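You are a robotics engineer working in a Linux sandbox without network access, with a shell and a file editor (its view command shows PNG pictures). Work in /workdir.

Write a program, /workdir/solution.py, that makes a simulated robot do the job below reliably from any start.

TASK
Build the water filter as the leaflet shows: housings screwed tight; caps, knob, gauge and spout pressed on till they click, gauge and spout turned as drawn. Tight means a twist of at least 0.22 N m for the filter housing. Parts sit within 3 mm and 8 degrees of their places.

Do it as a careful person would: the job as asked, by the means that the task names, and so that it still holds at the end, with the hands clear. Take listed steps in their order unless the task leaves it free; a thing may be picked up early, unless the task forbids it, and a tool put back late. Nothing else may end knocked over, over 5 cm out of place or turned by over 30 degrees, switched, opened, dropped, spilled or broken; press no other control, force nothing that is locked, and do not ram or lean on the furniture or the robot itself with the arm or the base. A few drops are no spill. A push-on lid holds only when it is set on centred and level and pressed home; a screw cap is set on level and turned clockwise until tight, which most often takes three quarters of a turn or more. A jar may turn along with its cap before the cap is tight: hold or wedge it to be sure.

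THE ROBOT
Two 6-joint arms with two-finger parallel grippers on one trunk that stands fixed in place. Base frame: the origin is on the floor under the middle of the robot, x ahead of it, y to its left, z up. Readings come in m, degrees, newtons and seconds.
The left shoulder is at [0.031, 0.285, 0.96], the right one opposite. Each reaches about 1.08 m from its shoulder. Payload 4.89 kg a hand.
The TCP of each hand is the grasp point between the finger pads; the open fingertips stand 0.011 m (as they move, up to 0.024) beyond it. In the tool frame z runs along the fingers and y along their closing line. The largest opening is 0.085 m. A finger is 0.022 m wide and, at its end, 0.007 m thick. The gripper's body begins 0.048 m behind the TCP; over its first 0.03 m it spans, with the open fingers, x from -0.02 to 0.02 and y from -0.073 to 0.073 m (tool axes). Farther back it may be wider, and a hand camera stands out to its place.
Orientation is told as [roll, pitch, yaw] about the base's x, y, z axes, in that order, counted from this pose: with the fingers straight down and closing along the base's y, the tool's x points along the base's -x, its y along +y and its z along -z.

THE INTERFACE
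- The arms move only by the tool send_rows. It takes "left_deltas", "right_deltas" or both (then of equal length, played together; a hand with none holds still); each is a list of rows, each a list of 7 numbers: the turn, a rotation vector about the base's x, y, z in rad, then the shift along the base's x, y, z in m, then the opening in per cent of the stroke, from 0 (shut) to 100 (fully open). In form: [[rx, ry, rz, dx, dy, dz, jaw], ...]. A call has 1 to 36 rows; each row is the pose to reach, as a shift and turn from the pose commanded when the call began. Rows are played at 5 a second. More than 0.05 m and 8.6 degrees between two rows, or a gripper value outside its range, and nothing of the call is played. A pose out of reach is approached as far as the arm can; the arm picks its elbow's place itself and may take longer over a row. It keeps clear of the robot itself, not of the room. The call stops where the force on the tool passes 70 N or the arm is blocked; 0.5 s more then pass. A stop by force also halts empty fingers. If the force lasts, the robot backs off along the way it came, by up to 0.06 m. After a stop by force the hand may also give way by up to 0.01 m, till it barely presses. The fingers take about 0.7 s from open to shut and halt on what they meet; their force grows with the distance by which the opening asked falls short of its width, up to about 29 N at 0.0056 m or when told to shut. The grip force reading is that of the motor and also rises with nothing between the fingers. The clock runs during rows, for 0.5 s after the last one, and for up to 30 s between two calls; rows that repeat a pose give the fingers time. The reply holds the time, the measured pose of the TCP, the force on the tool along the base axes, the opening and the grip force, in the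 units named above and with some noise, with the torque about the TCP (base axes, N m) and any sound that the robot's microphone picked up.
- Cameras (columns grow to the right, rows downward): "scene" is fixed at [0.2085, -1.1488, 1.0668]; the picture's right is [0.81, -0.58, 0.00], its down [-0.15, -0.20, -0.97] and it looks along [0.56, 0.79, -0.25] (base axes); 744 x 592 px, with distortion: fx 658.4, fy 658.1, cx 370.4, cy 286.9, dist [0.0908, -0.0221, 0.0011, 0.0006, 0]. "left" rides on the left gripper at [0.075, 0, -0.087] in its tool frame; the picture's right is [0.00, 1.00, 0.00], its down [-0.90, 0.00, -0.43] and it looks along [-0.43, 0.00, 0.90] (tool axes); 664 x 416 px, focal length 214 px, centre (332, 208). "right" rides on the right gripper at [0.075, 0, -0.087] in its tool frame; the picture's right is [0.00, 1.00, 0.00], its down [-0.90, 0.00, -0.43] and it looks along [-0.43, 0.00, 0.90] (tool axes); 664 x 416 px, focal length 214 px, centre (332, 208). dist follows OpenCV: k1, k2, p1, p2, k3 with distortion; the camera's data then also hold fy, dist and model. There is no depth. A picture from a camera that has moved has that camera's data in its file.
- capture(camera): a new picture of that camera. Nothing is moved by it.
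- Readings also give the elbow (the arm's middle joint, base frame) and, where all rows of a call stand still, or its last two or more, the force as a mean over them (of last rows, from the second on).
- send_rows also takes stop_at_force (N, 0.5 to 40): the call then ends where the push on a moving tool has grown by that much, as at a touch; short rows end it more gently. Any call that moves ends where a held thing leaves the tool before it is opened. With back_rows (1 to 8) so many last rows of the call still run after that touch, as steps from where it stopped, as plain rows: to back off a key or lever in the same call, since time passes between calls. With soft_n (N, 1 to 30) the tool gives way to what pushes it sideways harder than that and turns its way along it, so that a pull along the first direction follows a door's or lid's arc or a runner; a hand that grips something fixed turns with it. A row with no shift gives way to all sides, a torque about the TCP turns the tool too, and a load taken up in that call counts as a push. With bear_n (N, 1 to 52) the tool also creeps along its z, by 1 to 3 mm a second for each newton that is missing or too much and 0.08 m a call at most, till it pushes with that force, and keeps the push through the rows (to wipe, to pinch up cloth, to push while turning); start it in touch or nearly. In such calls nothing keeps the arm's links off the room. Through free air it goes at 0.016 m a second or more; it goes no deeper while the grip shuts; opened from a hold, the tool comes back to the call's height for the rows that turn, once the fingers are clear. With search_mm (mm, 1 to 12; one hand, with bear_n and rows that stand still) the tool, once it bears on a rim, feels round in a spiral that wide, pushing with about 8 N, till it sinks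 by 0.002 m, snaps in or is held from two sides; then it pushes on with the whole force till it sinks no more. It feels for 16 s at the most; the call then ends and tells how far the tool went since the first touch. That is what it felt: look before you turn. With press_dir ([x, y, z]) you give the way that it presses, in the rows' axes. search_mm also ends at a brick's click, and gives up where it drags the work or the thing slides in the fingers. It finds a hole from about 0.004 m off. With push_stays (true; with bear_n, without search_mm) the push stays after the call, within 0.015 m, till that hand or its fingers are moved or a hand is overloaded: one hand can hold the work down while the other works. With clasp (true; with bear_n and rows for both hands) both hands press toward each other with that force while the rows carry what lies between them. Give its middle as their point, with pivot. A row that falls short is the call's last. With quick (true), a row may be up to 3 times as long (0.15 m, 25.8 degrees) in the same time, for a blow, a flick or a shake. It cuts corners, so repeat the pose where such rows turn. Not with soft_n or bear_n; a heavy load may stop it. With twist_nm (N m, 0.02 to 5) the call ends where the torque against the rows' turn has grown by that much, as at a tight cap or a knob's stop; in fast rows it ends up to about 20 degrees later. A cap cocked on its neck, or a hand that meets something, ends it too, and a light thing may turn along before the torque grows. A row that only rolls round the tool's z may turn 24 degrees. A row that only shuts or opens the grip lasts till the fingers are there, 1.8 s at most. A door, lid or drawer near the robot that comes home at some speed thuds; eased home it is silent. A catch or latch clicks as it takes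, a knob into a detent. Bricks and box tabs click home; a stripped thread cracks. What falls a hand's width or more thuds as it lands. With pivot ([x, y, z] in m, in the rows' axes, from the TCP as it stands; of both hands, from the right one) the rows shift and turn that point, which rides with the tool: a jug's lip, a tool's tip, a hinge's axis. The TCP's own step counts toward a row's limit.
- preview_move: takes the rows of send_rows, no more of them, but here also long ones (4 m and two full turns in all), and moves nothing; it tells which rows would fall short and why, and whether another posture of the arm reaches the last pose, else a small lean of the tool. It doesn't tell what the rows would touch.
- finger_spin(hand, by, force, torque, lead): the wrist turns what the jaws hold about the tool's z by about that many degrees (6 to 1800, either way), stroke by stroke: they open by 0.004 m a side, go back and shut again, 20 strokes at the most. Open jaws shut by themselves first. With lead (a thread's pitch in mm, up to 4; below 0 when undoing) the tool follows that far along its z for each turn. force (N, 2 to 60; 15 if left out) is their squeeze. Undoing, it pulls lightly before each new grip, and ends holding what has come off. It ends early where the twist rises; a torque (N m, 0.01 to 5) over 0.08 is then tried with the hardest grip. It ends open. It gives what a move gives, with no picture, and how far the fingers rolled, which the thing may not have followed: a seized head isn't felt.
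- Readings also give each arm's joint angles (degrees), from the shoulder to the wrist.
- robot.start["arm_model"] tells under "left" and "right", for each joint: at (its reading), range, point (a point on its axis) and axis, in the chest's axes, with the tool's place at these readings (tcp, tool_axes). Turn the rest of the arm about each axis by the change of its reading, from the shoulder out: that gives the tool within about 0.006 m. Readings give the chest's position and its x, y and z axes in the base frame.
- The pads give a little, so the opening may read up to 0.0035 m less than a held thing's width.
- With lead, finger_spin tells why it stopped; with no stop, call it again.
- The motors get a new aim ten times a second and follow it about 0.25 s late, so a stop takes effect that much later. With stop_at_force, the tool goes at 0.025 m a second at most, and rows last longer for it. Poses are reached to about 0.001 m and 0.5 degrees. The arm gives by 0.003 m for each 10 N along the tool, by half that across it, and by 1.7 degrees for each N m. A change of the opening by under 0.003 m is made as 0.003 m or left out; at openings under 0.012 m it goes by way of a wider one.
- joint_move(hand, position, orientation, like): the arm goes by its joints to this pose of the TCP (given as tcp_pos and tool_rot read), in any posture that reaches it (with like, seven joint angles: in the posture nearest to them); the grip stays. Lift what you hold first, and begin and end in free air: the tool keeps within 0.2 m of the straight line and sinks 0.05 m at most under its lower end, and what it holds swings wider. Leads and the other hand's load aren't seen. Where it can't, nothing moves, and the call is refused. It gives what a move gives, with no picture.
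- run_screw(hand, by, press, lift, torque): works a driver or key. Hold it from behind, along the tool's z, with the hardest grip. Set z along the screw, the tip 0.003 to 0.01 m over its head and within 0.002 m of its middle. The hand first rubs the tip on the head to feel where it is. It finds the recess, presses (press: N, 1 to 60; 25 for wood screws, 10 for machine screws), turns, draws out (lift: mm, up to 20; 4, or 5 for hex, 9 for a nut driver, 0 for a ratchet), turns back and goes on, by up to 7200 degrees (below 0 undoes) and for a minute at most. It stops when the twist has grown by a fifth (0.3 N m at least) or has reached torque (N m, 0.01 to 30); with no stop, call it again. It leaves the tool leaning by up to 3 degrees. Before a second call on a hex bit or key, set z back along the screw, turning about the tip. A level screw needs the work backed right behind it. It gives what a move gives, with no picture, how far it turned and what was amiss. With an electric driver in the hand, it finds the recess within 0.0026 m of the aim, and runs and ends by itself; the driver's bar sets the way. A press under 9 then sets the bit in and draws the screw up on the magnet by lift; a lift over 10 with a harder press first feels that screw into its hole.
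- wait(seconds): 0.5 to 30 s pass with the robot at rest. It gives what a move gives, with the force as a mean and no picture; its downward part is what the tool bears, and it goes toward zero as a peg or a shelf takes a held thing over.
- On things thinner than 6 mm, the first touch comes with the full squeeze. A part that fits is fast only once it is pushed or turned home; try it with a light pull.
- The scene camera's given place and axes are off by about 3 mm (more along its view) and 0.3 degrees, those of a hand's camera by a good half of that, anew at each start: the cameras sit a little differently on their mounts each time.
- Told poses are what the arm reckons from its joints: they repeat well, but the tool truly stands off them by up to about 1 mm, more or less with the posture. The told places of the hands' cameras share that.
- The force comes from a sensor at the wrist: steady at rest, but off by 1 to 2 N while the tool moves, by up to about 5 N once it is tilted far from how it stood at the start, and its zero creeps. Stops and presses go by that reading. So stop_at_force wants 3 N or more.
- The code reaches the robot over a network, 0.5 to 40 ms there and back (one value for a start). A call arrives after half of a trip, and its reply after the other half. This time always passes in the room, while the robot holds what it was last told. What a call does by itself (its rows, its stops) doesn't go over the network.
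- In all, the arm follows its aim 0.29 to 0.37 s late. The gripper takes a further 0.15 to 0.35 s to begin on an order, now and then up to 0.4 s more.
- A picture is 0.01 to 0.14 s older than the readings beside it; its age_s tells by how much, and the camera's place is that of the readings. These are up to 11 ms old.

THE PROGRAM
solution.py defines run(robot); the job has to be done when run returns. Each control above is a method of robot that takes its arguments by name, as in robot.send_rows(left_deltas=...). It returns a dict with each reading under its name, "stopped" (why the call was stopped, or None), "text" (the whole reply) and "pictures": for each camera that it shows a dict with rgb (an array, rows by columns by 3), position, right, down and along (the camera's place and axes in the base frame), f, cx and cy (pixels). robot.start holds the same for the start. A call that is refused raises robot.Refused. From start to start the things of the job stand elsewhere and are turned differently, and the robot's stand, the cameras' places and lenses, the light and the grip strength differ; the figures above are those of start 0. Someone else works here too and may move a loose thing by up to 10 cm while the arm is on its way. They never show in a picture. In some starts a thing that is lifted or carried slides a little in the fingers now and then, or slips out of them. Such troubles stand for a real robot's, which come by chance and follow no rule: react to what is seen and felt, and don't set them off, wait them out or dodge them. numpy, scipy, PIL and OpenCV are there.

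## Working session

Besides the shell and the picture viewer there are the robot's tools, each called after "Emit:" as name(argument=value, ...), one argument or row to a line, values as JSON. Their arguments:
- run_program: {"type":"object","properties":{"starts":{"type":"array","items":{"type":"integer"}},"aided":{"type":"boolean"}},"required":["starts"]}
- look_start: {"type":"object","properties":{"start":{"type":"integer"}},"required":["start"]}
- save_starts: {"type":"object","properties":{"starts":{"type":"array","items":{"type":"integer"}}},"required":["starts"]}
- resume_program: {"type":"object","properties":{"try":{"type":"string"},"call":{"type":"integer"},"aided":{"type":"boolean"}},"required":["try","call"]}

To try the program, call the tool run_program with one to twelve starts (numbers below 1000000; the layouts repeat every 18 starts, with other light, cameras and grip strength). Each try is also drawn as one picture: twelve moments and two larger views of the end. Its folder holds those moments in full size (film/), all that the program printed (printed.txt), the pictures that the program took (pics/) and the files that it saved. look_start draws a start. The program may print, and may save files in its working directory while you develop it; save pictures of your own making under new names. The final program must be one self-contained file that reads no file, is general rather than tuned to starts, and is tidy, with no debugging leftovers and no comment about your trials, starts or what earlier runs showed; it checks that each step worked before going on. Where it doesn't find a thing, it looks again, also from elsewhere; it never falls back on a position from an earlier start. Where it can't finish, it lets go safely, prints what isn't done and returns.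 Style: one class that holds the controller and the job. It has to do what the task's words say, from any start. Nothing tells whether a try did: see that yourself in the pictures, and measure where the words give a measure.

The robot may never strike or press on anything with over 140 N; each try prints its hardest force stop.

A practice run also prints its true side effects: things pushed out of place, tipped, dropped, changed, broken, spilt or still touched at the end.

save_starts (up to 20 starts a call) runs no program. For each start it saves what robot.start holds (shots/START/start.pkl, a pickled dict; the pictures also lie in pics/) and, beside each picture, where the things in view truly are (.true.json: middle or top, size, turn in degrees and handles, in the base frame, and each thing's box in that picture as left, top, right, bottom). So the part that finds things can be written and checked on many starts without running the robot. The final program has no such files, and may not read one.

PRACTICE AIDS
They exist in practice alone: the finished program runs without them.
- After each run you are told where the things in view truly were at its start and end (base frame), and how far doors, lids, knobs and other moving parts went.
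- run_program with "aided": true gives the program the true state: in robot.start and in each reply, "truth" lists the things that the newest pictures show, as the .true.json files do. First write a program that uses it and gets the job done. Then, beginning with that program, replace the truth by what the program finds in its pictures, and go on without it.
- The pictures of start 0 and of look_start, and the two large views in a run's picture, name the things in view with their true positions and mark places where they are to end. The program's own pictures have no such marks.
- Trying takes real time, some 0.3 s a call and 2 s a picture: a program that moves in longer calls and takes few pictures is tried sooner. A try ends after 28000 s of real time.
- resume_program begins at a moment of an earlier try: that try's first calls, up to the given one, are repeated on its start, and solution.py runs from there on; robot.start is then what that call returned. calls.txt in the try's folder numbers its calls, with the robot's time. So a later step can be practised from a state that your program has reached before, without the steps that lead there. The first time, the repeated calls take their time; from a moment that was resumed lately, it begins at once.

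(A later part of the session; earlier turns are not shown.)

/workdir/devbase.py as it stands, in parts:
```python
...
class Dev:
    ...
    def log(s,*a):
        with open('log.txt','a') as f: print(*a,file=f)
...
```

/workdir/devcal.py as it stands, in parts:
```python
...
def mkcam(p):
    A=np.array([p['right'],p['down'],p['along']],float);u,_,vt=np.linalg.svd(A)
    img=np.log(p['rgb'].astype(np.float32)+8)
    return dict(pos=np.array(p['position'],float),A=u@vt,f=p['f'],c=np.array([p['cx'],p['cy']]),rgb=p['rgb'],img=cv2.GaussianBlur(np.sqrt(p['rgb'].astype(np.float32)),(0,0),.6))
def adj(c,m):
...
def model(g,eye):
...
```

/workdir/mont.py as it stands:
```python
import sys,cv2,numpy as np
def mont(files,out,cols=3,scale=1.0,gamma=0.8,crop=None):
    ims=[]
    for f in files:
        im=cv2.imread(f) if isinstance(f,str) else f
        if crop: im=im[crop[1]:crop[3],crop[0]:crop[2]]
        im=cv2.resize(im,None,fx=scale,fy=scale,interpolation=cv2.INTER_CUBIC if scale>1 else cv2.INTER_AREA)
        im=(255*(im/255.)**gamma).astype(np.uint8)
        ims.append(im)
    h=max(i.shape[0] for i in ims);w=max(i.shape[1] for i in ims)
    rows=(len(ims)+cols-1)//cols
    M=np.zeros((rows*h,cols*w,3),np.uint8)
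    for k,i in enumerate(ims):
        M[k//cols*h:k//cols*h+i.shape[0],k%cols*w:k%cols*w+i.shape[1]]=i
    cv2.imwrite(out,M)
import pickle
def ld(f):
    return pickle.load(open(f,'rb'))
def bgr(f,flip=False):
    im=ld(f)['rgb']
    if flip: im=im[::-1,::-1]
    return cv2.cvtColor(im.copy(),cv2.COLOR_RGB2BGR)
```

View /workdir/v/a.png

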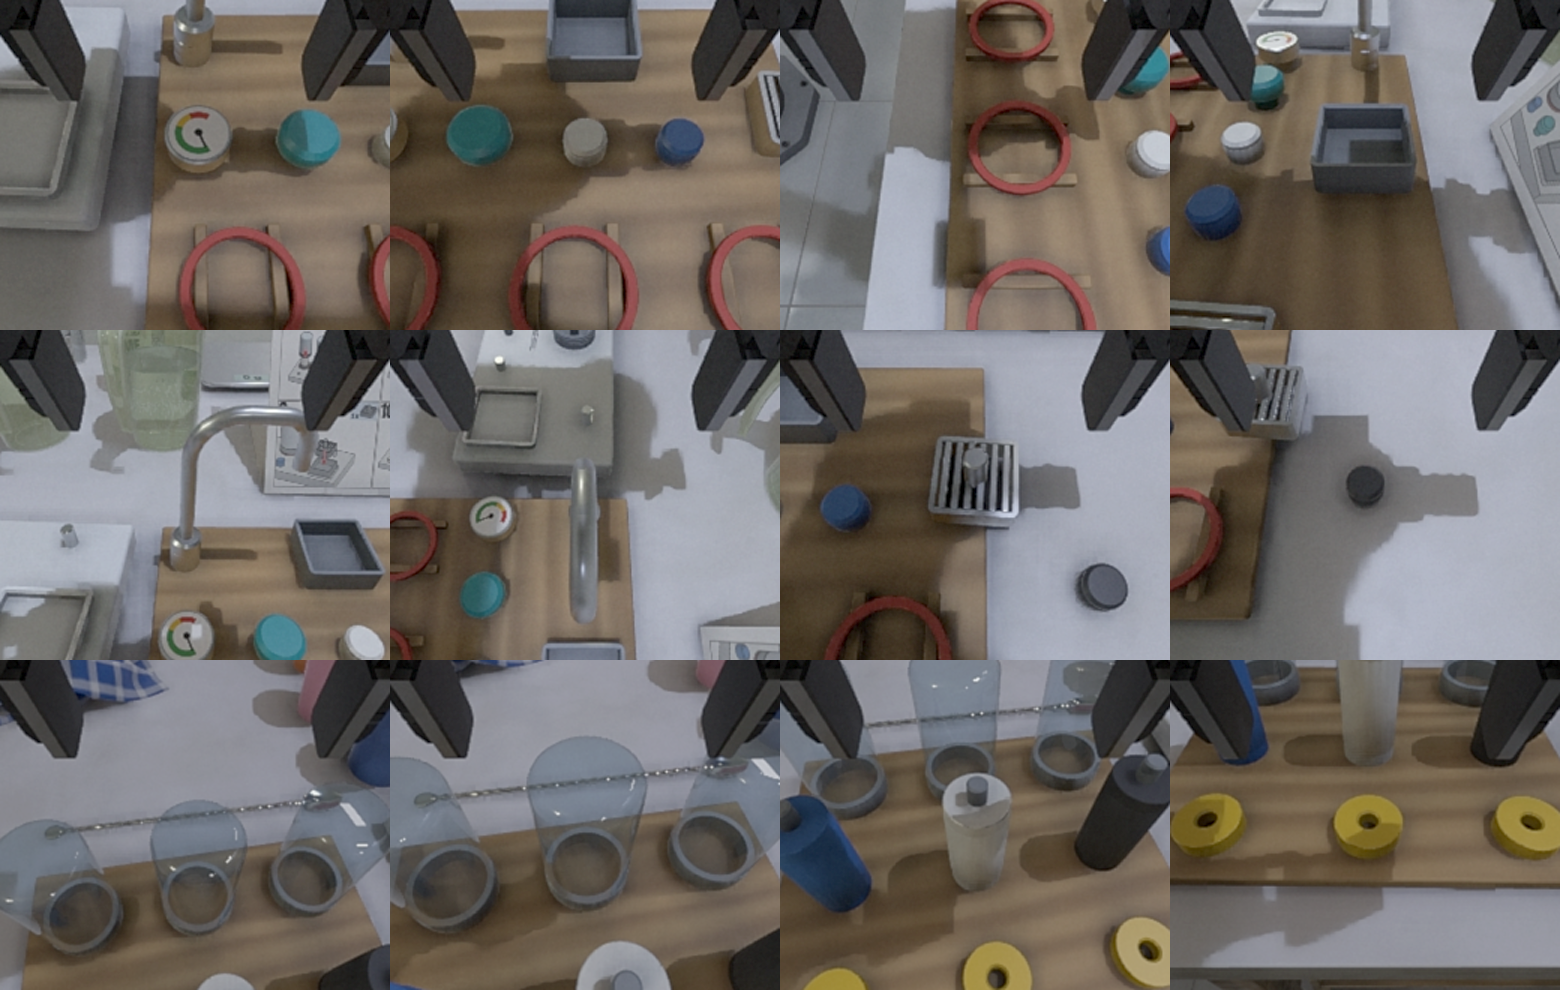

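```bash
mkdir -p /workdir/src; cd /workdir; cat > lib0.py <<'EOF'
import numpy as np, cv2, pickle, glob
from types import SimpleNamespace as NS
from scipy.spatial.transform import Rotation
UP=np.array([0,0,1.])
def turn(v): return Rotation.from_rotvec(np.radians(v)).as_matrix()
def rows(point,along,face,wall,limb=0.):
    point=np.atleast_2d(point)/1000;n=len(point)
    return np.hstack([point]+[np.broadcast_to(v,(n,3)) for v in(along,face,wall)]+[np.full((n,1),limb/1000)])
def circle(r,z,face=1,wall=False,n=None):
    n=n or int(np.clip(1.8*r,12,36));a=(np.arange(n)+.5)*2*np.pi/n
    out=np.c_[np.cos(a),np.sin(a),0*a]
    return rows(r*out+z*UP,np.cross(UP,out),face*UP,out if wall else face*UP)
def sides(r,z0,z1,n=None):
    n=n or int(np.clip((z1-z0)/4,2,12));z=z0+(np.arange(n)+.5)/n*(z1-z0)
    return np.vstack([rows(z[:,None]*UP,UP,0*UP,0*UP,s*r) for s in(1,-1)])
def cylinder(r,z0,z1,n=None,m=None): return np.vstack([circle(r,z1,1,True,n),circle(r,z0,-1,True,n),sides(r,z0,z1,m)])
def square(h,z,face=1,wall=False,n=7):
    s=np.linspace(-.75,.75,n)[:,None];L=[]
    for out in np.array([[1,0,0],[0,1,0],[-1,0,0],[0,-1,0.]]):
        al=np.cross(UP,out);L.append(rows(h*(out+s*al)+z*UP,al,face*UP,out if wall else face*UP))
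    return np.vstack(L)
def shifted(S,u,v,z=0):
    S=S.copy();S[:,:3]+=np.array([u,v,z])/1000;return S
def mkview(p,w=.085,mount=None):
    rgb=p['rgb'].astype(np.float32)
    free=np.zeros(rgb.shape[:2],np.uint8);free[3:-3,3:-3]=1
    g=int(6+w*790)
    for s in(1,-1):
        cv2.fillPoly(free,[np.array([[332+s*g,232],[332+s*(g+32),232],[332+s*335,362],[332+s*335,416],[332,416],[332,330],[332+s*g,330]])],0)
    lum=cv2.blur(rgb,(5,5))[free>0];m=lum.min(1);white=lum[(m>np.percentile(m,80))&(m<=np.percentile(m,96))].mean(0)
    img=cv2.GaussianBlur(np.sqrt(rgb/white),(0,0),.6)
    grey=img.mean(2,keepdims=True);feat=np.dstack([grey,2*(img-grey)])
    u,_,vt=np.linalg.svd(np.array([p['right'],p['down'],p['along']],float))
    v=NS(pos=np.array(p['position'],float),axes=u@vt,f=p['f'],centre=np.array([p['cx'],p['cy']]),free=free,feat=feat,rgb=p['rgb'],colour=cv2.blur(rgb/white,(3,3)))
    sm=cv2.GaussianBlur(feat,(0,0),.7)
    gx,gy=(cv2.Sobel(sm,-1,*d,scale=1/8) for d in((1,0),(0,1)))
    xx,yy,xy=(gx*gx).sum(2),(gy*gy).sum(2),(gx*gy).sum(2)
    e=xx+yy;k=e+max(6*np.median(e[free>0]),.006**2)
    v.grain=np.dstack([(xx-yy)/k*free,2*xy/k*free,free]).astype(np.float32)
    return v if mount is None else mounted(v,mount)
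def mounted(v,m):
    d=NS(**vars(v));d.pos=v.pos+v.axes.T@m[:3]/1000;d.axes=turn(m[3:])@v.axes;return d
def project(v,P):
    Y=(P-v.pos)@v.axes.T
    return v.centre+v.f*Y[...,:2]/np.maximum(Y[...,2:],1e-3)
def sample(img,q):
    m=q.reshape(-1,q.shape[-2],2).astype(np.float32)
    out=np.concatenate([cv2.remap(img,m[i:i+30000],None,cv2.INTER_LINEAR) for i in range(0,len(m),30000)])
    return out.reshape(q.shape[:-1]+img.shape[2:])
def outline(v,S,R,p):
    P=S[:,:3]@R.T+np.asarray(p)[...,None,:];T,A,B=(S[:,k:k+3]@R.T for k in(3,6,9))
    eye=v.pos-P;seen=np.maximum((eye*A).sum(-1),(eye*B).sum(-1))>=0
    L=S[:,12]!=0
    if L.any():
        side=np.cross(T[L],eye[...,L,:]);d=np.linalg.norm(side,axis=-1,keepdims=True)+1e-9;side/=d;r=S[L,12:13];s=np.clip(r/d,-1,1)
        P[...,L,:]+=r*(side*np.sqrt(1-s*s)+np.cross(side,T[L])*s);seen[...,L]=abs(s[...,0])<.8
    Y=(P-v.pos)@v.axes.T;D=T@v.axes.T;z=np.maximum(Y[...,2:],1e-3)
    t=D[:,:2]*z-Y[...,:2]*D[:,2:];t/=np.linalg.norm(t,axis=-1,keepdims=True)+1e-12
    return v.centre+v.f*Y[...,:2]/z,t,seen
def match(views,S,R,p):
    tot=cnt=0
    for v in views:
        q,t,seen=outline(v,S,R,p);g=sample(v.grain,q)
        tot=tot+(seen*(g[...,0]*(t[...,1]**2-t[...,0]**2)-2*g[...,1]*t[...,0]*t[...,1])).sum(-1);cnt=cnt+(seen*g[...,2]).sum(-1)
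    return tot/(cnt+.15*len(S))
def edges(v,q,t,seen,reach):
    n=np.c_[-t[:,1],t[:,0]];s=np.arange(-reach-1,reach+1.01,.5)
    line=q[:,None]+s[:,None]*n[:,None]
    P=sum(sample(v.feat,line+k*t[:,None]) for k in(-1,0,1))/3
    g=np.linalg.norm(P[:,2:]-P[:,:-2],axis=2);s=s[1:-1]
    pk=np.where((g[:,1:-1]>=g[:,2:])&(g[:,1:-1]>g[:,:-2]),g[:,1:-1],0)*np.exp(-.5*(s[1:-1]/reach)**2)
    k=pk.argmax(1)+1;i=np.arange(len(q));a,b,c=g[i,k-1],g[i,k],g[i,k+1]
    off=s[k]+.25*np.clip((a-c)/np.minimum(a-2*b+c,-1e-6),-2,2)
    w=np.clip(pk.max(1)/.04,0,1)*seen*(sample(v.grain,q[None])[0,:,2]>.99)
    return q+off[:,None]*n,n,w
def fit(model,views,spread,reaches=(4,3,2,1.5,1.5),x0=None,full=False):
    """model(x,view)->(view,S,R,p)"""
    spread=np.array(spread,float);x=np.zeros(len(spread)) if x0 is None else np.array(x0,float)
    for reach in reaches:
        E=[];
        for v in views:
            m=model(x,v);E.append(edges(m[0],*outline(*m),reach))
        res=lambda x:np.concatenate([((outline(*model(x,v))[0]-e)*n).sum(1) for v,(e,n,_) in zip(views,E)])
        w=np.concatenate([e[2] for e in E]);r=res(x)
        J=np.array([(res(x+.01*d)-r)/.01 for d in np.eye(len(x))]).T;dx=np.zeros(len(x))
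        for _ in range(8):
            W=w/(1+((r+J@dx)/(reach/5))**2)
            dx=-np.linalg.solve(J.T@(W[:,None]*J)+np.diag(spread**-2),J.T@(W*r)+x/spread**2)
        x=x+dx
    r=res(x)
    return (x,r,w) if full else (x,np.median(abs(r[w>.3])) if (w>.3).any() else 9)
def base_shape():
    L=[]
    for u in(-140,-58,24): L.append(shifted(np.vstack([cylinder(22.15,28.5,43.2),circle(18.4,43.2),circle(5,52)]),u,28))
    for u in(-140,-99,-58,24,74): L.append(shifted(cylinder(4.9,28.5,38.4),u,-42))
    L.append(shifted(cylinder(4.9,28.5,45.2),135,46));L.append(shifted(square(27.6,34),135,-29))
    return np.vstack(L)
def draw(v,items,scale=4,pad=10):
    im=cv2.resize(cv2.cvtColor((255*(v.rgb/255.)**.6).astype(np.uint8),cv2.COLOR_RGB2BGR),None,fx=scale,fy=scale,interpolation=cv2.INTER_CUBIC);A=[]
    for S,R,p in items:
        q,t,s=outline(v,S,R,p);A.append(q)
        for a in q[s]: cv2.circle(im,tuple(np.clip(np.round((a+.5)*scale-.5),-9999,9999).astype(int).tolist()),1,(0,255,0),-1)
    if pad is None: return im
    Q=np.vstack(A);lo=np.clip(Q.min(0)-pad,0,None).astype(int)*scale;hi=(Q.max(0)+pad).astype(int)*scale
    return im[lo[1]:hi[1],lo[0]:hi[0]]
EOF
cat > t1.py <<'EOF'
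from lib0 import *
import time
np.set_printoptions(precision=2,suppress=True,linewidth=160)
B=base_shape();out={}
for r in sorted(glob.glob('runs/015_*')):
    T=pickle.load(open(r+'/truth.pkl','rb'));b=[t for t in T if 'base' in t['name']][0]
    out[r]={}
    for h in 'rl':
        V=[mkview(pickle.load(open(f'{r}/c{h}{k}.pkl','rb'))) for k in range(3)]
        t0=time.time()
        f=lambda x,v:(mounted(v,x[3:]),B,turn([0,0,b['yaw']+x[2]]),np.array([b['centre'][0]+x[0]/1000,b['centre'][1]+x[1]/1000,.71]))
        x,e=fit(f,V,[3,3,3,3,3,4,.3,.3,.3],(8,6,5,4,3,2,1.5,1.5))
        print(r[9:],h,x,round(e,2),[round(float(match([f(x,v)[0]],*f(x,v)[1:])),2) for v in V],round(time.time()-t0,2))
        out[r][h]=x[3:]
pickle.dump(out,open('mounts.pkl','wb'))
EOF
python t1.py
```

```text
start1 r [-0.69  0.57 -0.32  0.49  0.99  0.79  0.1  -0.01 -0.  ] 0.36 [0.58, 0.53, 0.52] 0.09
start1 l [-0.7  -0.81 -0.34  0.31 -1.4  -1.21  0.13  0.03  0.04] 0.2 [0.56, 0.61, 0.67] 0.09
start15 r [ 0.54 -0.84 -0.07  0.48  1.27  0.9  -0.01 -0.1  -0.03] 0.33 [0.59, 0.53, 0.59] 0.09
start15 l [-0.26 -1.    0.11  3.07  0.12 -0.55  0.03 -0.11  0.  ] 0.32 [0.46, 0.54, 0.59] 0.09
start16 r [-0.1   0.26  0.33  1.1   0.36  1.75  0.02  0.05  0.03] 0.26 [0.64, 0.6, 0.65] 0.1
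start16 l [ 0.83 -0.43  0.34  0.99  0.3   0.05  0.    0.03  0.01] 0.37 [0.42, 0.51, 0.57] 0.12
start17 r [-0.24  0.32 -0.16  1.87  1.34 -3.41 -0.03  0.    0.03] 0.24 [0.58, 0.53, 0.56] 0.09
start17 l [-0.17  0.26 -0.16  1.91 -0.56 -2.57  0.01  0.14  0.1 ] 0.21 [0.54, 0.61, 0.65] 0.12
start18 r [ 0.54 -0.16  0.62  0.    1.38 -7.46 -0.05 -0.14 -0.07] 0.35 [0.62, 0.53, 0.56] 0.1
start18 l [ 0.17 -0.56  0.28  1.56  0.03 -4.46  0.14  0.01  0.02] 0.25 [0.55, 0.6, 0.67] 0.09
start2 r [ 0.59  0.29 -0.4   0.1   0.71 -3.65  0.09  0.05  0.03] 0.24 [0.64, 0.57, 0.58] 0.09
start2 l [-0.16 -0.22 -0.33  1.48  0.21  3.94  0.13 -0.01  0.03] 0.26 [0.55, 0.6, 0.67] 0.09
start3 r [-0.6   0.26 -0.1  -0.75 -1.19  0.03 -0.    0.02 -0.  ] 0.32 [0.58, 0.52, 0.54] 0.08
start3 l [ 0.09 -0.37  0.12  1.38  0.61  1.48  0.    0.07  0.05] 0.18 [0.51, 0.57, 0.61] 0.09
start4 r [ 1.04  1.16 -0.36 -0.78  1.07 -1.81  0.14  0.12  0.04] 0.22 [0.62, 0.56, 0.59] 0.09
start4 l [ 0.49 -0.52 -0.5   0.93 -2.73  2.74  0.04 -0.01  0.  ] 0.21 [0.54, 0.59, 0.65] 0.09
start5 r [ 0.06  1.08 -0.68  1.66  1.52  2.28  0.04 -0.06 -0.  ] 0.3 [0.64, 0.57, 0.63] 0.09
start5 l [ 0.03  0.01 -0.48  1.37  0.21 -0.99  0.23  0.13  0.09] 0.21 [0.56, 0.64, 0.7] 0.1
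start6 r [-0.51 -1.15  0.4  -0.68 -0.08 -3.19  0.1  -0.08 -0.05] 0.24 [0.64, 0.58, 0.56] 0.1
start6 l [-0.28  0.68  0.27 -0.63  0.11  0.41 -0.03  0.26  0.11] 0.29 [0.53, 0.56, 0.63] 0.09
start7 r [ 0.75 -0.71 -0.1   0.11 -0.83 -1.77  0.05 -0.08 -0.03] 0.27 [0.52, 0.5, 0.51] 0.09
start7 l [-1.02  0.54 -0.08  0.43  0.58 -2.06  0.13 -0.01  0.03] 0.25 [0.57, 0.59, 0.65] 0.09
start8 r [ 0.2   0.48 -0.5   0.86  0.55 -3.63 -0.21 -0.21 -0.08] 0.26 [0.55, 0.51, 0.51] 0.09
start8 l [-0.57 -0.77 -0.21 -0.06  0.6   1.93  0.07 -0.06 -0.01] 0.24 [0.51, 0.54, 0.56] 0.09
```

```bash
cd /workdir; sed -i "s/centre=np.array(\[p\['cx'\],p\['cy'\]\])/centre=np.array([p['cx'],p['cy']])-.5/" lib0.py; cat > bun.py <<'EOF'
from lib0 import *
np.set_printoptions(precision=2,suppress=True,linewidth=170)
def bundle(groups,g0,gsig,reaches=(3,2,1.5,1.5,1.5)):
    """groups: list of dict(model(g,x,v),views,spread,x)"""
    g=np.array(g0,float);gsig=np.array(gsig,float)
    for reach in reaches:
        H=np.diag(gsig**-2);b=(g-g0)/gsig**2;med=[]
        for G in groups:
            m=G['model'];V=G['views'];sp=np.array(G['spread'],float)
            G['x'],e=fit(lambda x,v:m(g,x,v),V,sp,(reach,reach),G['x']);x=G['x'];med.append(e)
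            E=[edges(m(g,x,v)[0],*outline(*m(g,x,v)),reach) for v in V]
            res=lambda g,x:np.concatenate([((outline(*m(g,x,v))[0]-e)*n).sum(1) for v,(e,n,_) in zip(V,E)])
            r=res(g,x);w=np.concatenate([e[2] for e in E])/(1+(r/(reach/4))**2)
            Jx=np.array([(res(g,x+.01*d)-r)/.01 for d in np.eye(len(x))]).T
            Jg=np.array([(res(g+.01*d,x)-r)/.01 for d in np.eye(len(g))]).T
            A=Jx.T@(w[:,None]*Jx)+np.diag(sp**-2);C=Jx.T@(w[:,None]*Jg)
            H=H+Jg.T@(w[:,None]*Jg)-C.T@np.linalg.solve(A,C);b=b+Jg.T@(w*r)-C.T@np.linalg.solve(A,Jx.T@(w*r)+x/sp**2)
        g=g-1.4*np.linalg.solve(H,b)
    return g,np.mean(med)
RUNS=sorted(glob.glob('runs/015_*'))
def truth(r): return pickle.load(open(r+'/truth.pkl','rb'))
def V(r,n,m=None): return mkview(pickle.load(open(f'{r}/{n}.pkl','rb')),mount=m)
EOF
cat > t2.py <<'EOF'
from bun import *
from functools import lru_cache
@lru_cache(64)
def bs(g):
    nr,ni,nz,sr,sz,pr_,pz,qz,fi,fo,fz,zt,nv,pv,fu,fv,qu,qv,hu,hv,ez=g
    L=[]
    for u in(-140,-58,24): L.append(shifted(np.vstack([cylinder(nr,zt,nz,36,3),circle(ni,nz,n=32),circle(sr,sz,n=12)]),u,nv))
    for u in(-140,-99,-58,24,74): L.append(shifted(cylinder(pr_,zt,pz,12,2),u,pv))
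    L.append(shifted(cylinder(pr_,zt,qz,12,4),qu,qv));L.append(shifted(np.vstack([square(fi,fz),square(fo,fz)]),fu,fv))
    return np.vstack(L)
G=[]
for r in RUNS:
    b=[t for t in truth(r) if 'base' in t['name']][0]
    for h in 'rl':
        f=lambda g,x,v,b=b:(mounted(v,x[3:]),bs(tuple(g)),turn([0,0,b['yaw']+x[2]]),np.array([b['centre'][0]+x[0]/1000,b['centre'][1]+x[1]/1000,.71]))
        vs=[V(r,f'c{h}{k}') for k in range(3)];sp=[3,3,3,3,3,4,.3,.3,.3]
        g0=[22.15,18.4,43.2,5,52,4.9,38.4,45.2,27.6,31.7,34,28,28,-42,135,-29,135,46,180,70,27]
        x,e=fit(lambda x,v:f(g0,x,v),vs,sp,(8,6,5,4,3,2))
        G.append(dict(model=f,views=vs,spread=sp,x=x,r=r,h=h))
sg=[1]*21;sg[11]=.001;sg[12]=.001
g,e=bundle(G,g0,sg,(2,1.5,1.5,1.5,1.5,1.5));print(dict(zip('nr,ni,nz,sr,sz,pr,pz,qz,fi,fo,fz,zt,nv,pv,fu,fv,qu,qv'.split(','),g.round(2))),e)
X=np.array([a['x'] for a in G]);print(X.mean(0),X.std(0))
out={}
for a in G: out.setdefault(a['r'],{})[a['h']]=a['x'][3:]
pickle.dump(out,open('mounts.pkl','wb'))
from mont import mont
a=G[10];mont([draw(m[0],[m[1:]],3) for m in [a['model'](g,a['x'],a['views'][1])]],'v/a.png',1,1,1)
EOF
time python t2.py
```

```text
{'nr': np.float64(22.09), 'ni': np.float64(18.48), 'nz': np.float64(42.58), 'sr': np.float64(5.04), 'sz': np.float64(50.86), 'pr': np.float64(4.87), 'pz': np.float64(37.63), 'qz': np.float64(44.63), 'fi': np.float64(27.37), 'fo': np.float64(31.67), 'fz': np.float64(34.22), 'zt': np.float64(28.0), 'nv': np.float64(28.0), 'pv': np.float64(-41.93), 'fu': np.float64(134.79), 'fv': np.float64(-29.06), 'qu': np.float64(134.88), 'qv': np.float64(45.8)} 0.24401358410293747
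[-0.04 -0.11 -0.05  0.24 -0.45 -0.07  0.02  0.01  0.01] [0.53 0.62 0.32 0.98 0.97 2.64 0.09 0.11 0.05]
real	0m12.379s
user	0m11.741s
sys	0m0.833s
```

View /workdir/v/a.png

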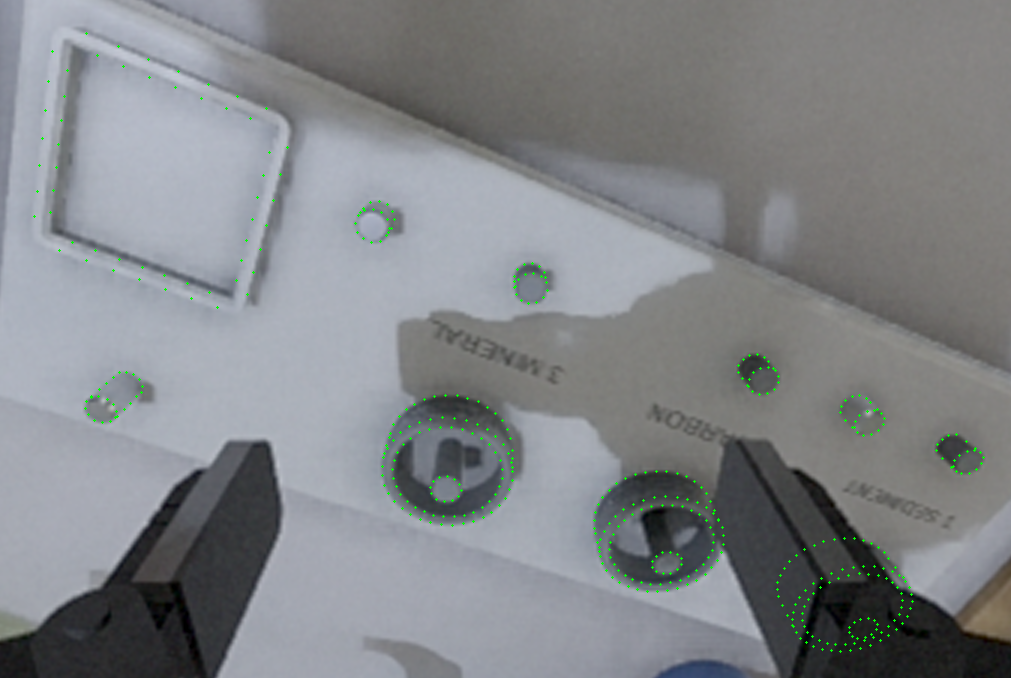

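```bash
cd /workdir; cat > t3.py <<'EOF'
from bun import *
from functools import lru_cache
from mont import mont
import sys
M=pickle.load(open('mounts.pkl','rb'))
cache={}
def views(r,h):
    if (r,h) not in cache:
        cache[r,h]=[V(r,n,M[r][h]) for n in(['gauge','knob','wcap','seal','tray','spout0','spout1','spout2','grid0','grid1','kcap'] if h=='r' else ['hous0','hous1','cart','ring','sl1','sl2','sl0','sl3'])]
    return cache[r,h]
def board(r):
    S=sorted([t for t in truth(r) if t['name']=='seal ring'],key=lambda t:-t['centre'][1]);d=np.array(S[0]['centre'])-S[2]['centre']
    a=np.degrees(np.arctan2(-d[0],d[1]));o=np.mean([s['centre'] for s in S],0);o[2]=.719
    return lambda x,y:o+turn([0,0,a])@[x,y,0],a
def tr(r,name,k=0,z=.719):
    t=[t for t in truth(r) if t['name']==name][k];return np.array([*t['centre'][:2],z]),t['yaw']
def tube(P,r):
    T=np.gradient(P,axis=0);T/=np.linalg.norm(T,axis=1,keepdims=True)
    return np.vstack([rows(P,T,0*UP,0*UP,s*r) for s in(1,-1)])
def spout(g):
    cr,cz,r,H,L,R1,R2,tip=g
    t=np.linspace(0,np.pi/2,8);t2=np.linspace(0,np.pi/2,5)
    pts=[(0,z) for z in np.linspace(cz+8,H-R1-3,12)]+list(zip(R1-R1*np.cos(t),H-R1+R1*np.sin(t)))+[(s,H) for s in np.linspace(R1+3,L-R2-3,3)]+list(zip(L-R2+R2*np.sin(t2),H-R2+R2*np.cos(t2)))+[(L,z) for z in np.linspace(H-R2-3,tip+3,3)]
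    return np.vstack([tube(np.array([(s,0,z) for s,z in pts]),r),cylinder(cr,0,cz,20,6)])
P={
'seal':('r',lambda r:(tr(r,'seal ring',1,.726)),[27.5,22.5,5,0],lambda g:np.vstack([cylinder(g[0],g[3],g[2],36,2)[:72],circle(g[1],g[2],n=36)])),
'cap':('r',lambda r:(board(r)[0](.072,-.005),0),[11,15,9.5,17,0],lambda g:np.vstack([cylinder(g[0],g[4],g[1],20,3),circle(g[2],g[3],n=16)])),
'kcap':('r',lambda r:tr(r,'drain cap',1,.71),[11,15,9.5,17,0],lambda g:np.vstack([cylinder(g[0],g[4],g[1],20,3),circle(g[2],g[3],n=16)])),
'knob':('r',lambda r:(board(r)[0](.072,.047),0),[15,12,21,13,23],lambda g:np.vstack([cylinder(g[0],g[1],g[2],28,2),circle(g[3],g[4],n=20)])),
'gauge':('r',lambda r:(board(r)[0](.072,.106),0),[17,11,24,15,24],lambda g:np.vstack([cylinder(g[0],g[1],g[2],30,3),circle(g[3],g[4],n=24)])),
'tray':('r',lambda r:tr(r,'drip tray'),[27,24,22,27,0],lambda g:np.vstack([square(g[0],g[2],1,True),square(g[1],g[2]),square(g[3],g[4],-1,True)])),
'grid':('r',lambda r:tr(r,'drip grid',0,.71 if [t for t in truth(r) if 'grid' in t['name']][0]['centre'][2]<.73 else .719),[23,18,23,0,6,35],lambda g:np.vstack([square(g[0],g[1],1,True),square(g[2],g[3],-1,True),circle(g[4],g[5],n=12)])),
'spout':('r',lambda r:(board(r)[0](.144,.110),board(r)[1]-90),[11,29,5,132,74,33,15,97],spout),
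'cart':('l',lambda r:tr(r,'sediment cartridge'),[16.5,78,5,90,0],lambda g:np.vstack([cylinder(g[0],g[4],g[1],28,12),circle(g[2],g[3],n=12)])),
'kcart':('l',lambda r:tr(r,'carbon cartridge'),[16.5,78,5,90,0],lambda g:np.vstack([cylinder(g[0],g[4],g[1],28,12),circle(g[2],g[3],n=12)])),
'ring':('l',lambda r:tr(r,'centring ring',1),[18,10,6.5,0],lambda g:np.vstack([cylinder(g[0],g[3],g[1],32,2),circle(g[2],g[1],n=14)])),
'hous':('l',lambda r:tr(r,'filter housing',1),[27,14,22.5,26,102,0],lambda g:np.vstack([cylinder(g[0],g[5],g[1],36,3),circle(g[2],g[1],n=32),sides(g[3],g[1],g[4],10),circle(g[3],g[4],1,True,36)])),
}
ims=[]
for name in sys.argv[1:]:
    h,where,g0,mk=P[name];mk=lru_cache(64)(mk);G=[]
    for r in RUNS:
        if name=='grid' and r.endswith('17') or name=='kcap' and r[-2:] in('15','t5','17'): continue
        p,yaw=where(r);S=mk(tuple(g0));R=turn([0,0,yaw]);vs=[]
        for v in views(r,h):
            q,t,s=outline(v,S,R,p)
            d=(p-v.pos)@v.axes.T
            if (sample(v.grain,q[None])[0,:,2]>.9).mean()>.7 and np.linalg.norm(d)<.33 and d[2]>.68*np.linalg.norm(d): vs.append(v)
        if not vs: continue
        f=lambda g,x,v,p=p,yaw=yaw:(v,mk(tuple(g)),turn([0,0,yaw+x[2]])@turn([x[3],x[4],0]),p+np.r_[x[:2],0]/1000)
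        sp=[3,3,3 if name in('tray','grid','spout') else .001]+[3 if name=='spout' else .001]*2
        x,e=fit(lambda x,v:f(g0,x,v),vs,sp,(4,3,2));G.append(dict(model=f,views=vs,spread=sp,x=x))
    g,e=bundle(G,g0,[2]*len(g0),(2,1.5,1.5,1.5,1.5,1.5,1.5));X=np.array([a['x'] for a in G])
    print(name,g,round(e,2),'mean',X.mean(0),'sd',X.std(0),np.mean([len(a['views']) for a in G]))
    D=[]
    for a in G:
        for v in a['views']:
            m=a['model'](g,a['x'],v)
            if np.linalg.norm(m[3]-v.pos)<.2:
                x,_=fit(lambda x,v:a['model'](g,x,v),[v],a['spread'],(2,1.5,1.5),a['x']);d=(m[3]-v.pos)[:2];d/=np.linalg.norm(d);dx=(x-a['x'])[:2];D.append([dx@d,dx[0]*d[1]-dx[1]*d[0]])
    if D: print('    single view err (radial, side)',np.mean(D,0),np.std(D,0),len(D))
    a=G[5];vs=sorted(a['views'],key=lambda v:np.linalg.norm(a['model'](g,a['x'],v)[3]-v.pos))
    for v in vs[:2]:
        im=draw(v,[a['model'](g,a['x'],v)[1:]],6,6);s=300/max(im.shape[:2]);ims.append(cv2.resize(im,None,fx=s,fy=s,interpolation=cv2.INTER_AREA))
mont(ims,'v/a.png',5,1,1)
EOF
time python t3.py seal cap kcap knob gauge tray grid spout cart kcart ring hous
```

```text
seal [27.63 22.4   3.77  1.05] 0.37 mean [-0.1  -0.08 -0.    0.   -0.  ] sd [0.56 0.73 0.   0.   0.  ] 8.333333333333334
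    single view err (radial, side) [ 0.02 -0.03] [0.21 0.2 ] 50
cap [11.18 14.72  9.39 17.27  0.62] 0.33 mean [-0.04 -0.01  0.    0.    0.  ] sd [0.54 0.67 0.   0.   0.  ] 9.916666666666666
    single view err (radial, side) [ 0.03 -0.11] [0.16 0.2 ] 26
kcap [10.82 14.12  9.41 17.05  0.59] 0.3 mean [ 0.03  0.02  0.   -0.   -0.  ] sd [0.46 0.73 0.   0.   0.  ] 3.4444444444444446
    single view err (radial, side) [ 0.02 -0.  ] [0.21 0.18] 13
knob [14.96 13.12 21.09 12.4  25.66] 0.47 mean [-0.14  1.14  0.    0.    0.  ] sd [0.56 0.61 0.   0.   0.  ] 7.083333333333333
    single view err (radial, side) [-0.07 -0.06] [0.43 0.24] 36
gauge [16.96 11.43 22.31 15.27 24.07] 0.41 mean [-0.13 -1.12 -0.    0.    0.  ] sd [0.65 0.65 0.   0.   0.  ] 7.25
    single view err (radial, side) [ 0.03 -0.11] [0.2  0.17] 24
tray [27.29 23.94 21.06 26.82  0.53] 0.36 mean [-0.02  0.03  0.1  -0.    0.  ] sd [0.57 0.67 0.31 0.   0.  ] 7.416666666666667
    single view err (radial, side) [0.12 0.02] [0.29 0.22] 12
grid [23.29 15.56 22.93 -0.49  5.56 34.68] 0.33 mean [-0.11 -0.01  0.01  0.   -0.  ] sd [0.64 0.6  0.26 0.   0.  ] 5.090909090909091
    single view err (radial, side) [ 0.02 -0.  ] [0.18 0.21] 21
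spout [ 11.94  29.09   5.01 134.04  70.44  32.58  15.83  97.  ] 0.36 mean [ 0.11 -1.04 -1.03 -0.67  2.47] sd [0.63 1.29 0.88 0.61 0.7 ] 2.5833333333333335
cart [16.68 77.19  5.   88.3   0.15] 0.3 mean [-0.03 -0.33  0.    0.   -0.  ] sd [0.54 0.58 0.   0.   0.  ] 6.166666666666667
kcart [16.41 77.28  5.02 88.69  0.86] 0.26 mean [-0.09 -0.26  0.   -0.    0.  ] sd [0.57 0.55 0.   0.   0.  ] 4.833333333333333
ring [18.04  9.08  5.01  1.79] 0.28 mean [-0.02 -0.35 -0.   -0.    0.  ] sd [0.6  0.59 0.   0.   0.  ] 3.9166666666666665
    single view err (radial, side) [-0.05 -0.24] [0.25 0.25] 12
hous [27.12 15.32 22.45 26.46 99.06  1.18] 0.31 mean [-0.06 -0.27  0.    0.    0.  ] sd [0.59 0.53 0.   0.   0.  ] 6.0
real	0m41.609s
user	0m38.774s
sys	0m2.899s
```

View /workdir/v/a.png

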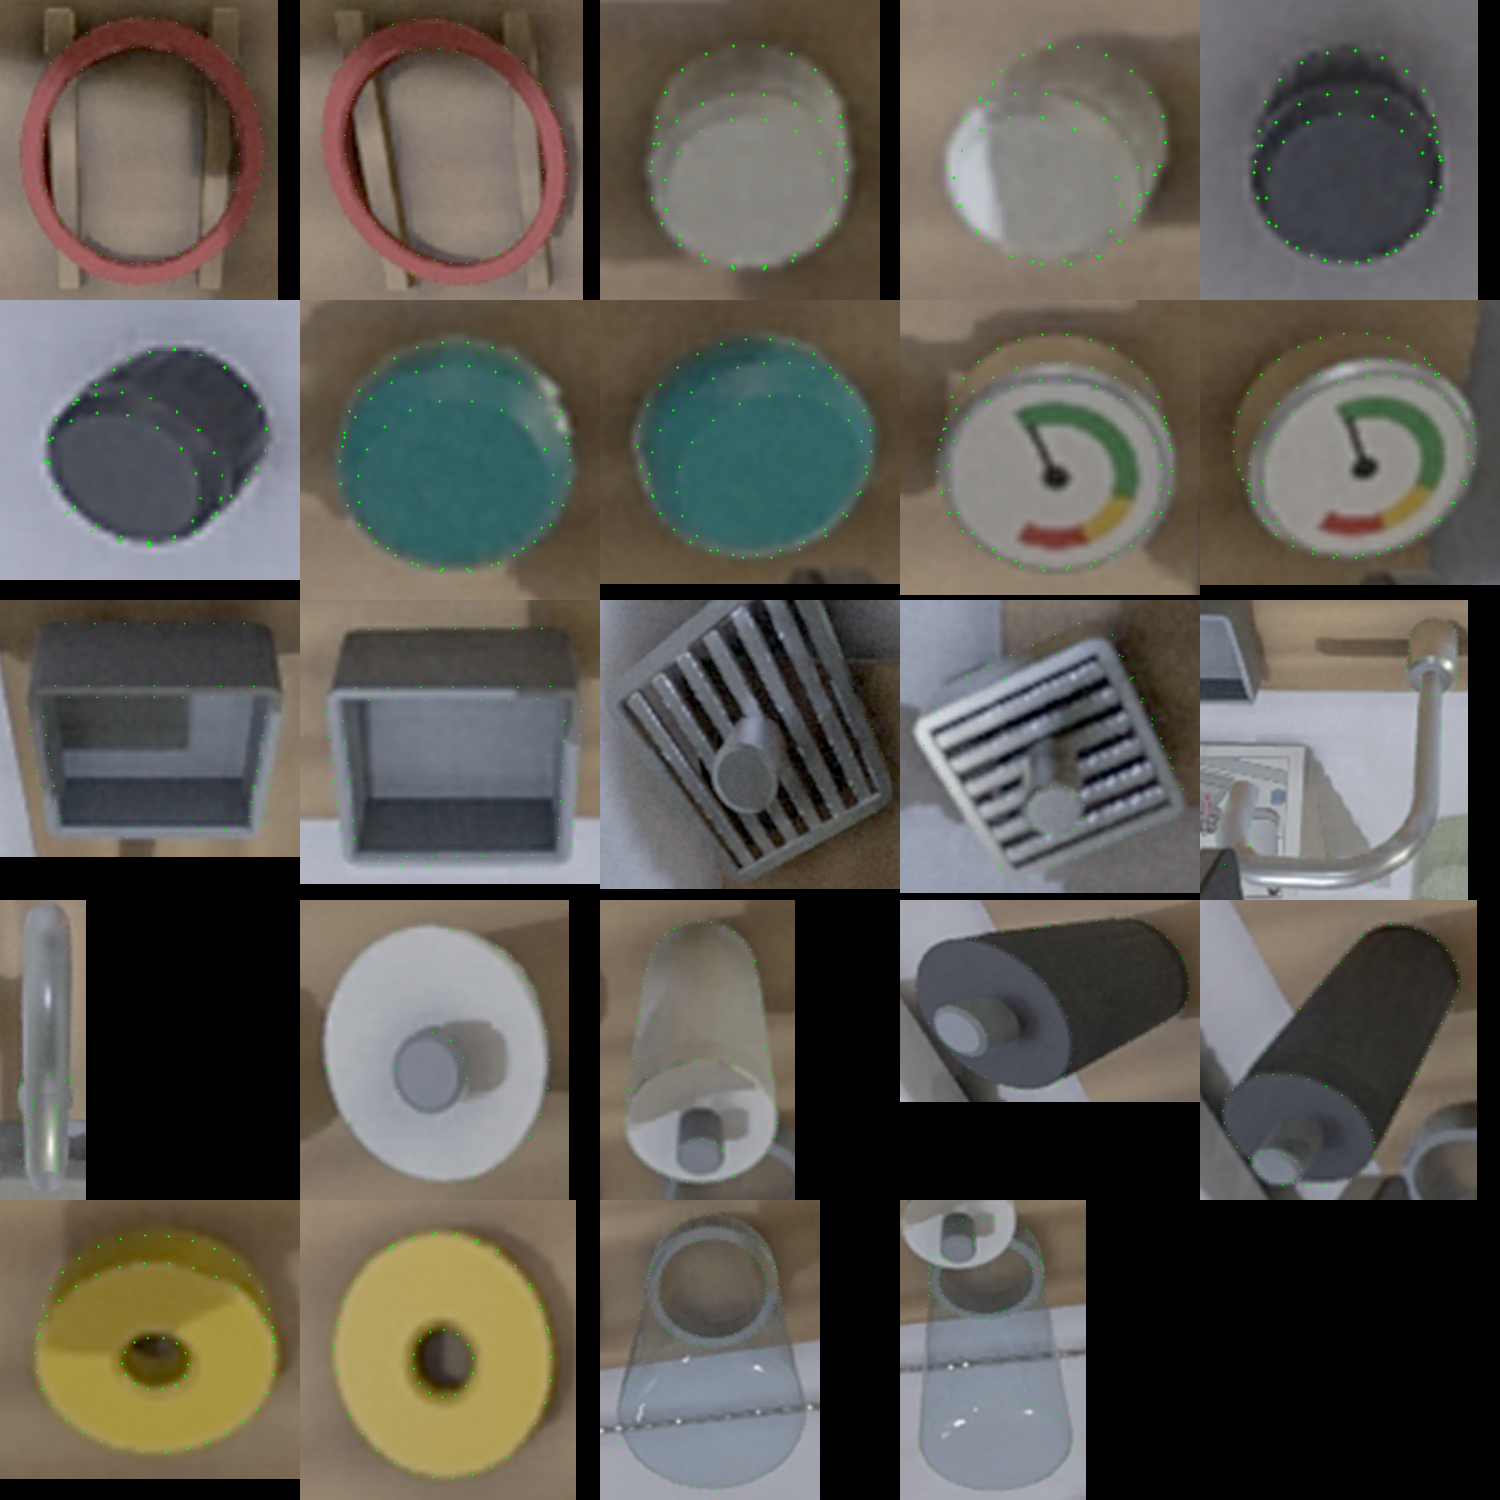

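```bash
cd /workdir; cat > t4.py <<'EOF'
from bun import *
exec(open('t3.py').read().split("def tube")[0].split("import sys")[1])
def dots(r,z,n=8): return circle(r,z,n=n)[:,:3]
def allv(r,h): return [V(r,n,M[r][h]) for n in(['sr0','sr1','sr2','sr3','sr4','gauge','wcap','seal','tray','grid0','grid1','kcap'] if h=='r' else ['hous0','cart','ring','sl1','sl2','sl0','sl3'])]
K={'seal':('r',lambda r:tr(r,'seal ring',1,.726),dots(25,4)),
'wcap':('r',lambda r:(board(r)[0](.072,-.005),0),dots(7,17)),
'kcap':('r',lambda r:tr(r,'drain cap',1,.71),dots(7,17)),
'knob':('r',lambda r:(board(r)[0](.072,.048),0),dots(8,25)),
'gauge':('r',lambda r:(board(r)[0](.072,.105),0),dots(5.5,24)),
'tray':('r',lambda r:tr(r,'drip tray'),dots(15,15)),
'grid':('r',lambda r:tr(r,'drip grid',0,.715),dots(15,16)),
'wood':('r',lambda r:(board(r)[0](.110,0.03),0),dots(6,0)),
'neck':('r',lambda r:(tr(r,'water filter base',0,.71)[0]+turn([0,0,tr(r,'water filter base')[1]])@[-.058,.028,0],0),dots(20.3,42)),
'wcart':('l',lambda r:tr(r,'sediment cartridge'),dots(12,77)),
'kcart':('l',lambda r:tr(r,'carbon cartridge'),dots(12,77)),
'bcart':('l',lambda r:tr(r,'mineral cartridge'),dots(12,77)),
'ring':('l',lambda r:tr(r,'centring ring',1),dots(12,9)),
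'hous':('l',lambda r:tr(r,'filter housing',1),dots(24.7,15))}
out={k:[] for k in K}
for r in RUNS:
    A={h:allv(r,h) for h in 'rl'}
    for k,(h,wh,D) in K.items():
        p,_=wh(r)
        for v in A[h]:
            q=project(v,D+p);d=(p-v.pos)@v.axes.T
            if sample(v.grain,q[None])[0,:,2].min()>.9 and np.linalg.norm(d)<.42 and d[2]>.6*np.linalg.norm(d):
                c=np.median(sample(v.colour,q[None])[0],0);out[k].append([np.log(c[0]/c[1]),np.log(c[2]/c[1]),np.log(c.mean())])
for k,o in out.items(): print(k.ljust(6),len(o),*[np.percentile(np.array(o)[:,j],[0,5,50,95,100]) for j in range(3)])
EOF
time python t4.py
```

```text
seal   106 [0.67 0.79 0.98 1.27 1.5 ] [-0.53 -0.32 -0.16 -0.07 -0.06] [-2.   -1.65 -0.94 -0.81 -0.69]
wcap   126 [-0.03 -0.02 -0.    0.07  0.1 ] [-0.24 -0.21 -0.04 -0.01  0.01] [-0.92 -0.78  0.02  0.25  0.37]
kcap   78 [-0.08 -0.05 -0.02  0.05  0.06] [-0.14 -0.07  0.04  0.09  0.1 ] [-2.54 -2.21 -1.36 -0.91 -0.73]
knob   92 [-1.4  -1.32 -1.06 -0.52 -0.32] [-0.16 -0.14  0.03  0.07  0.12] [-1.81 -1.46 -0.77 -0.47 -0.22]
gauge  98 [-0.04 -0.02  0.01  0.1   0.11] [-0.23 -0.18 -0.04 -0.    0.05] [-0.82 -0.63  0.07  0.25  0.59]
tray   95 [-0.14 -0.1  -0.07 -0.02  0.05] [-0.13 -0.04  0.08  0.13  0.14] [-1.97 -1.66 -0.92 -0.72 -0.6 ]
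grid   90 [-0.06 -0.04 -0.    0.05  0.36] [-0.35 -0.12 -0.03  0.06  0.13] [-3.06 -1.53 -0.7  -0.29  0.13]
wood   112 [0.17 0.2  0.23 0.36 0.37] [-0.69 -0.66 -0.4  -0.28 -0.19] [-1.78 -1.44 -0.67 -0.45 -0.3 ]
neck   18 [-0.08 -0.06 -0.05 -0.    0.02] [-0.06 -0.02  0.04  0.06  0.09] [-1.13 -1.11 -0.7  -0.61 -0.59]
wcart  66 [-0.04 -0.02  0.01  0.06  0.1 ] [-0.19 -0.12 -0.04 -0.02  0.01] [-0.74 -0.38 -0.01  0.05  0.07]
kcart  45 [-0.09 -0.07 -0.04  0.03  0.06] [-0.07  0.01  0.09  0.15  0.18] [-2.2  -1.68 -1.37 -1.19 -1.13]
bcart  55 [-0.73 -0.71 -0.62 -0.54 -0.47] [0.31 0.37 0.53 0.57 0.59] [-1.51 -1.36 -0.78 -0.69 -0.63]
ring   54 [0.15 0.17 0.21 0.25 0.29] [-1.65 -1.55 -1.15 -0.66 -0.55] [-0.73 -0.47 -0.29 -0.11 -0.09]
hous   74 [-0.07 -0.05 -0.    0.09  0.1 ] [-0.19 -0.18 -0.05  0.01  0.02] [-1.04 -0.83 -0.7  -0.39 -0.32]
real	0m11.973s
user	0m11.638s
sys	0m0.404s
```

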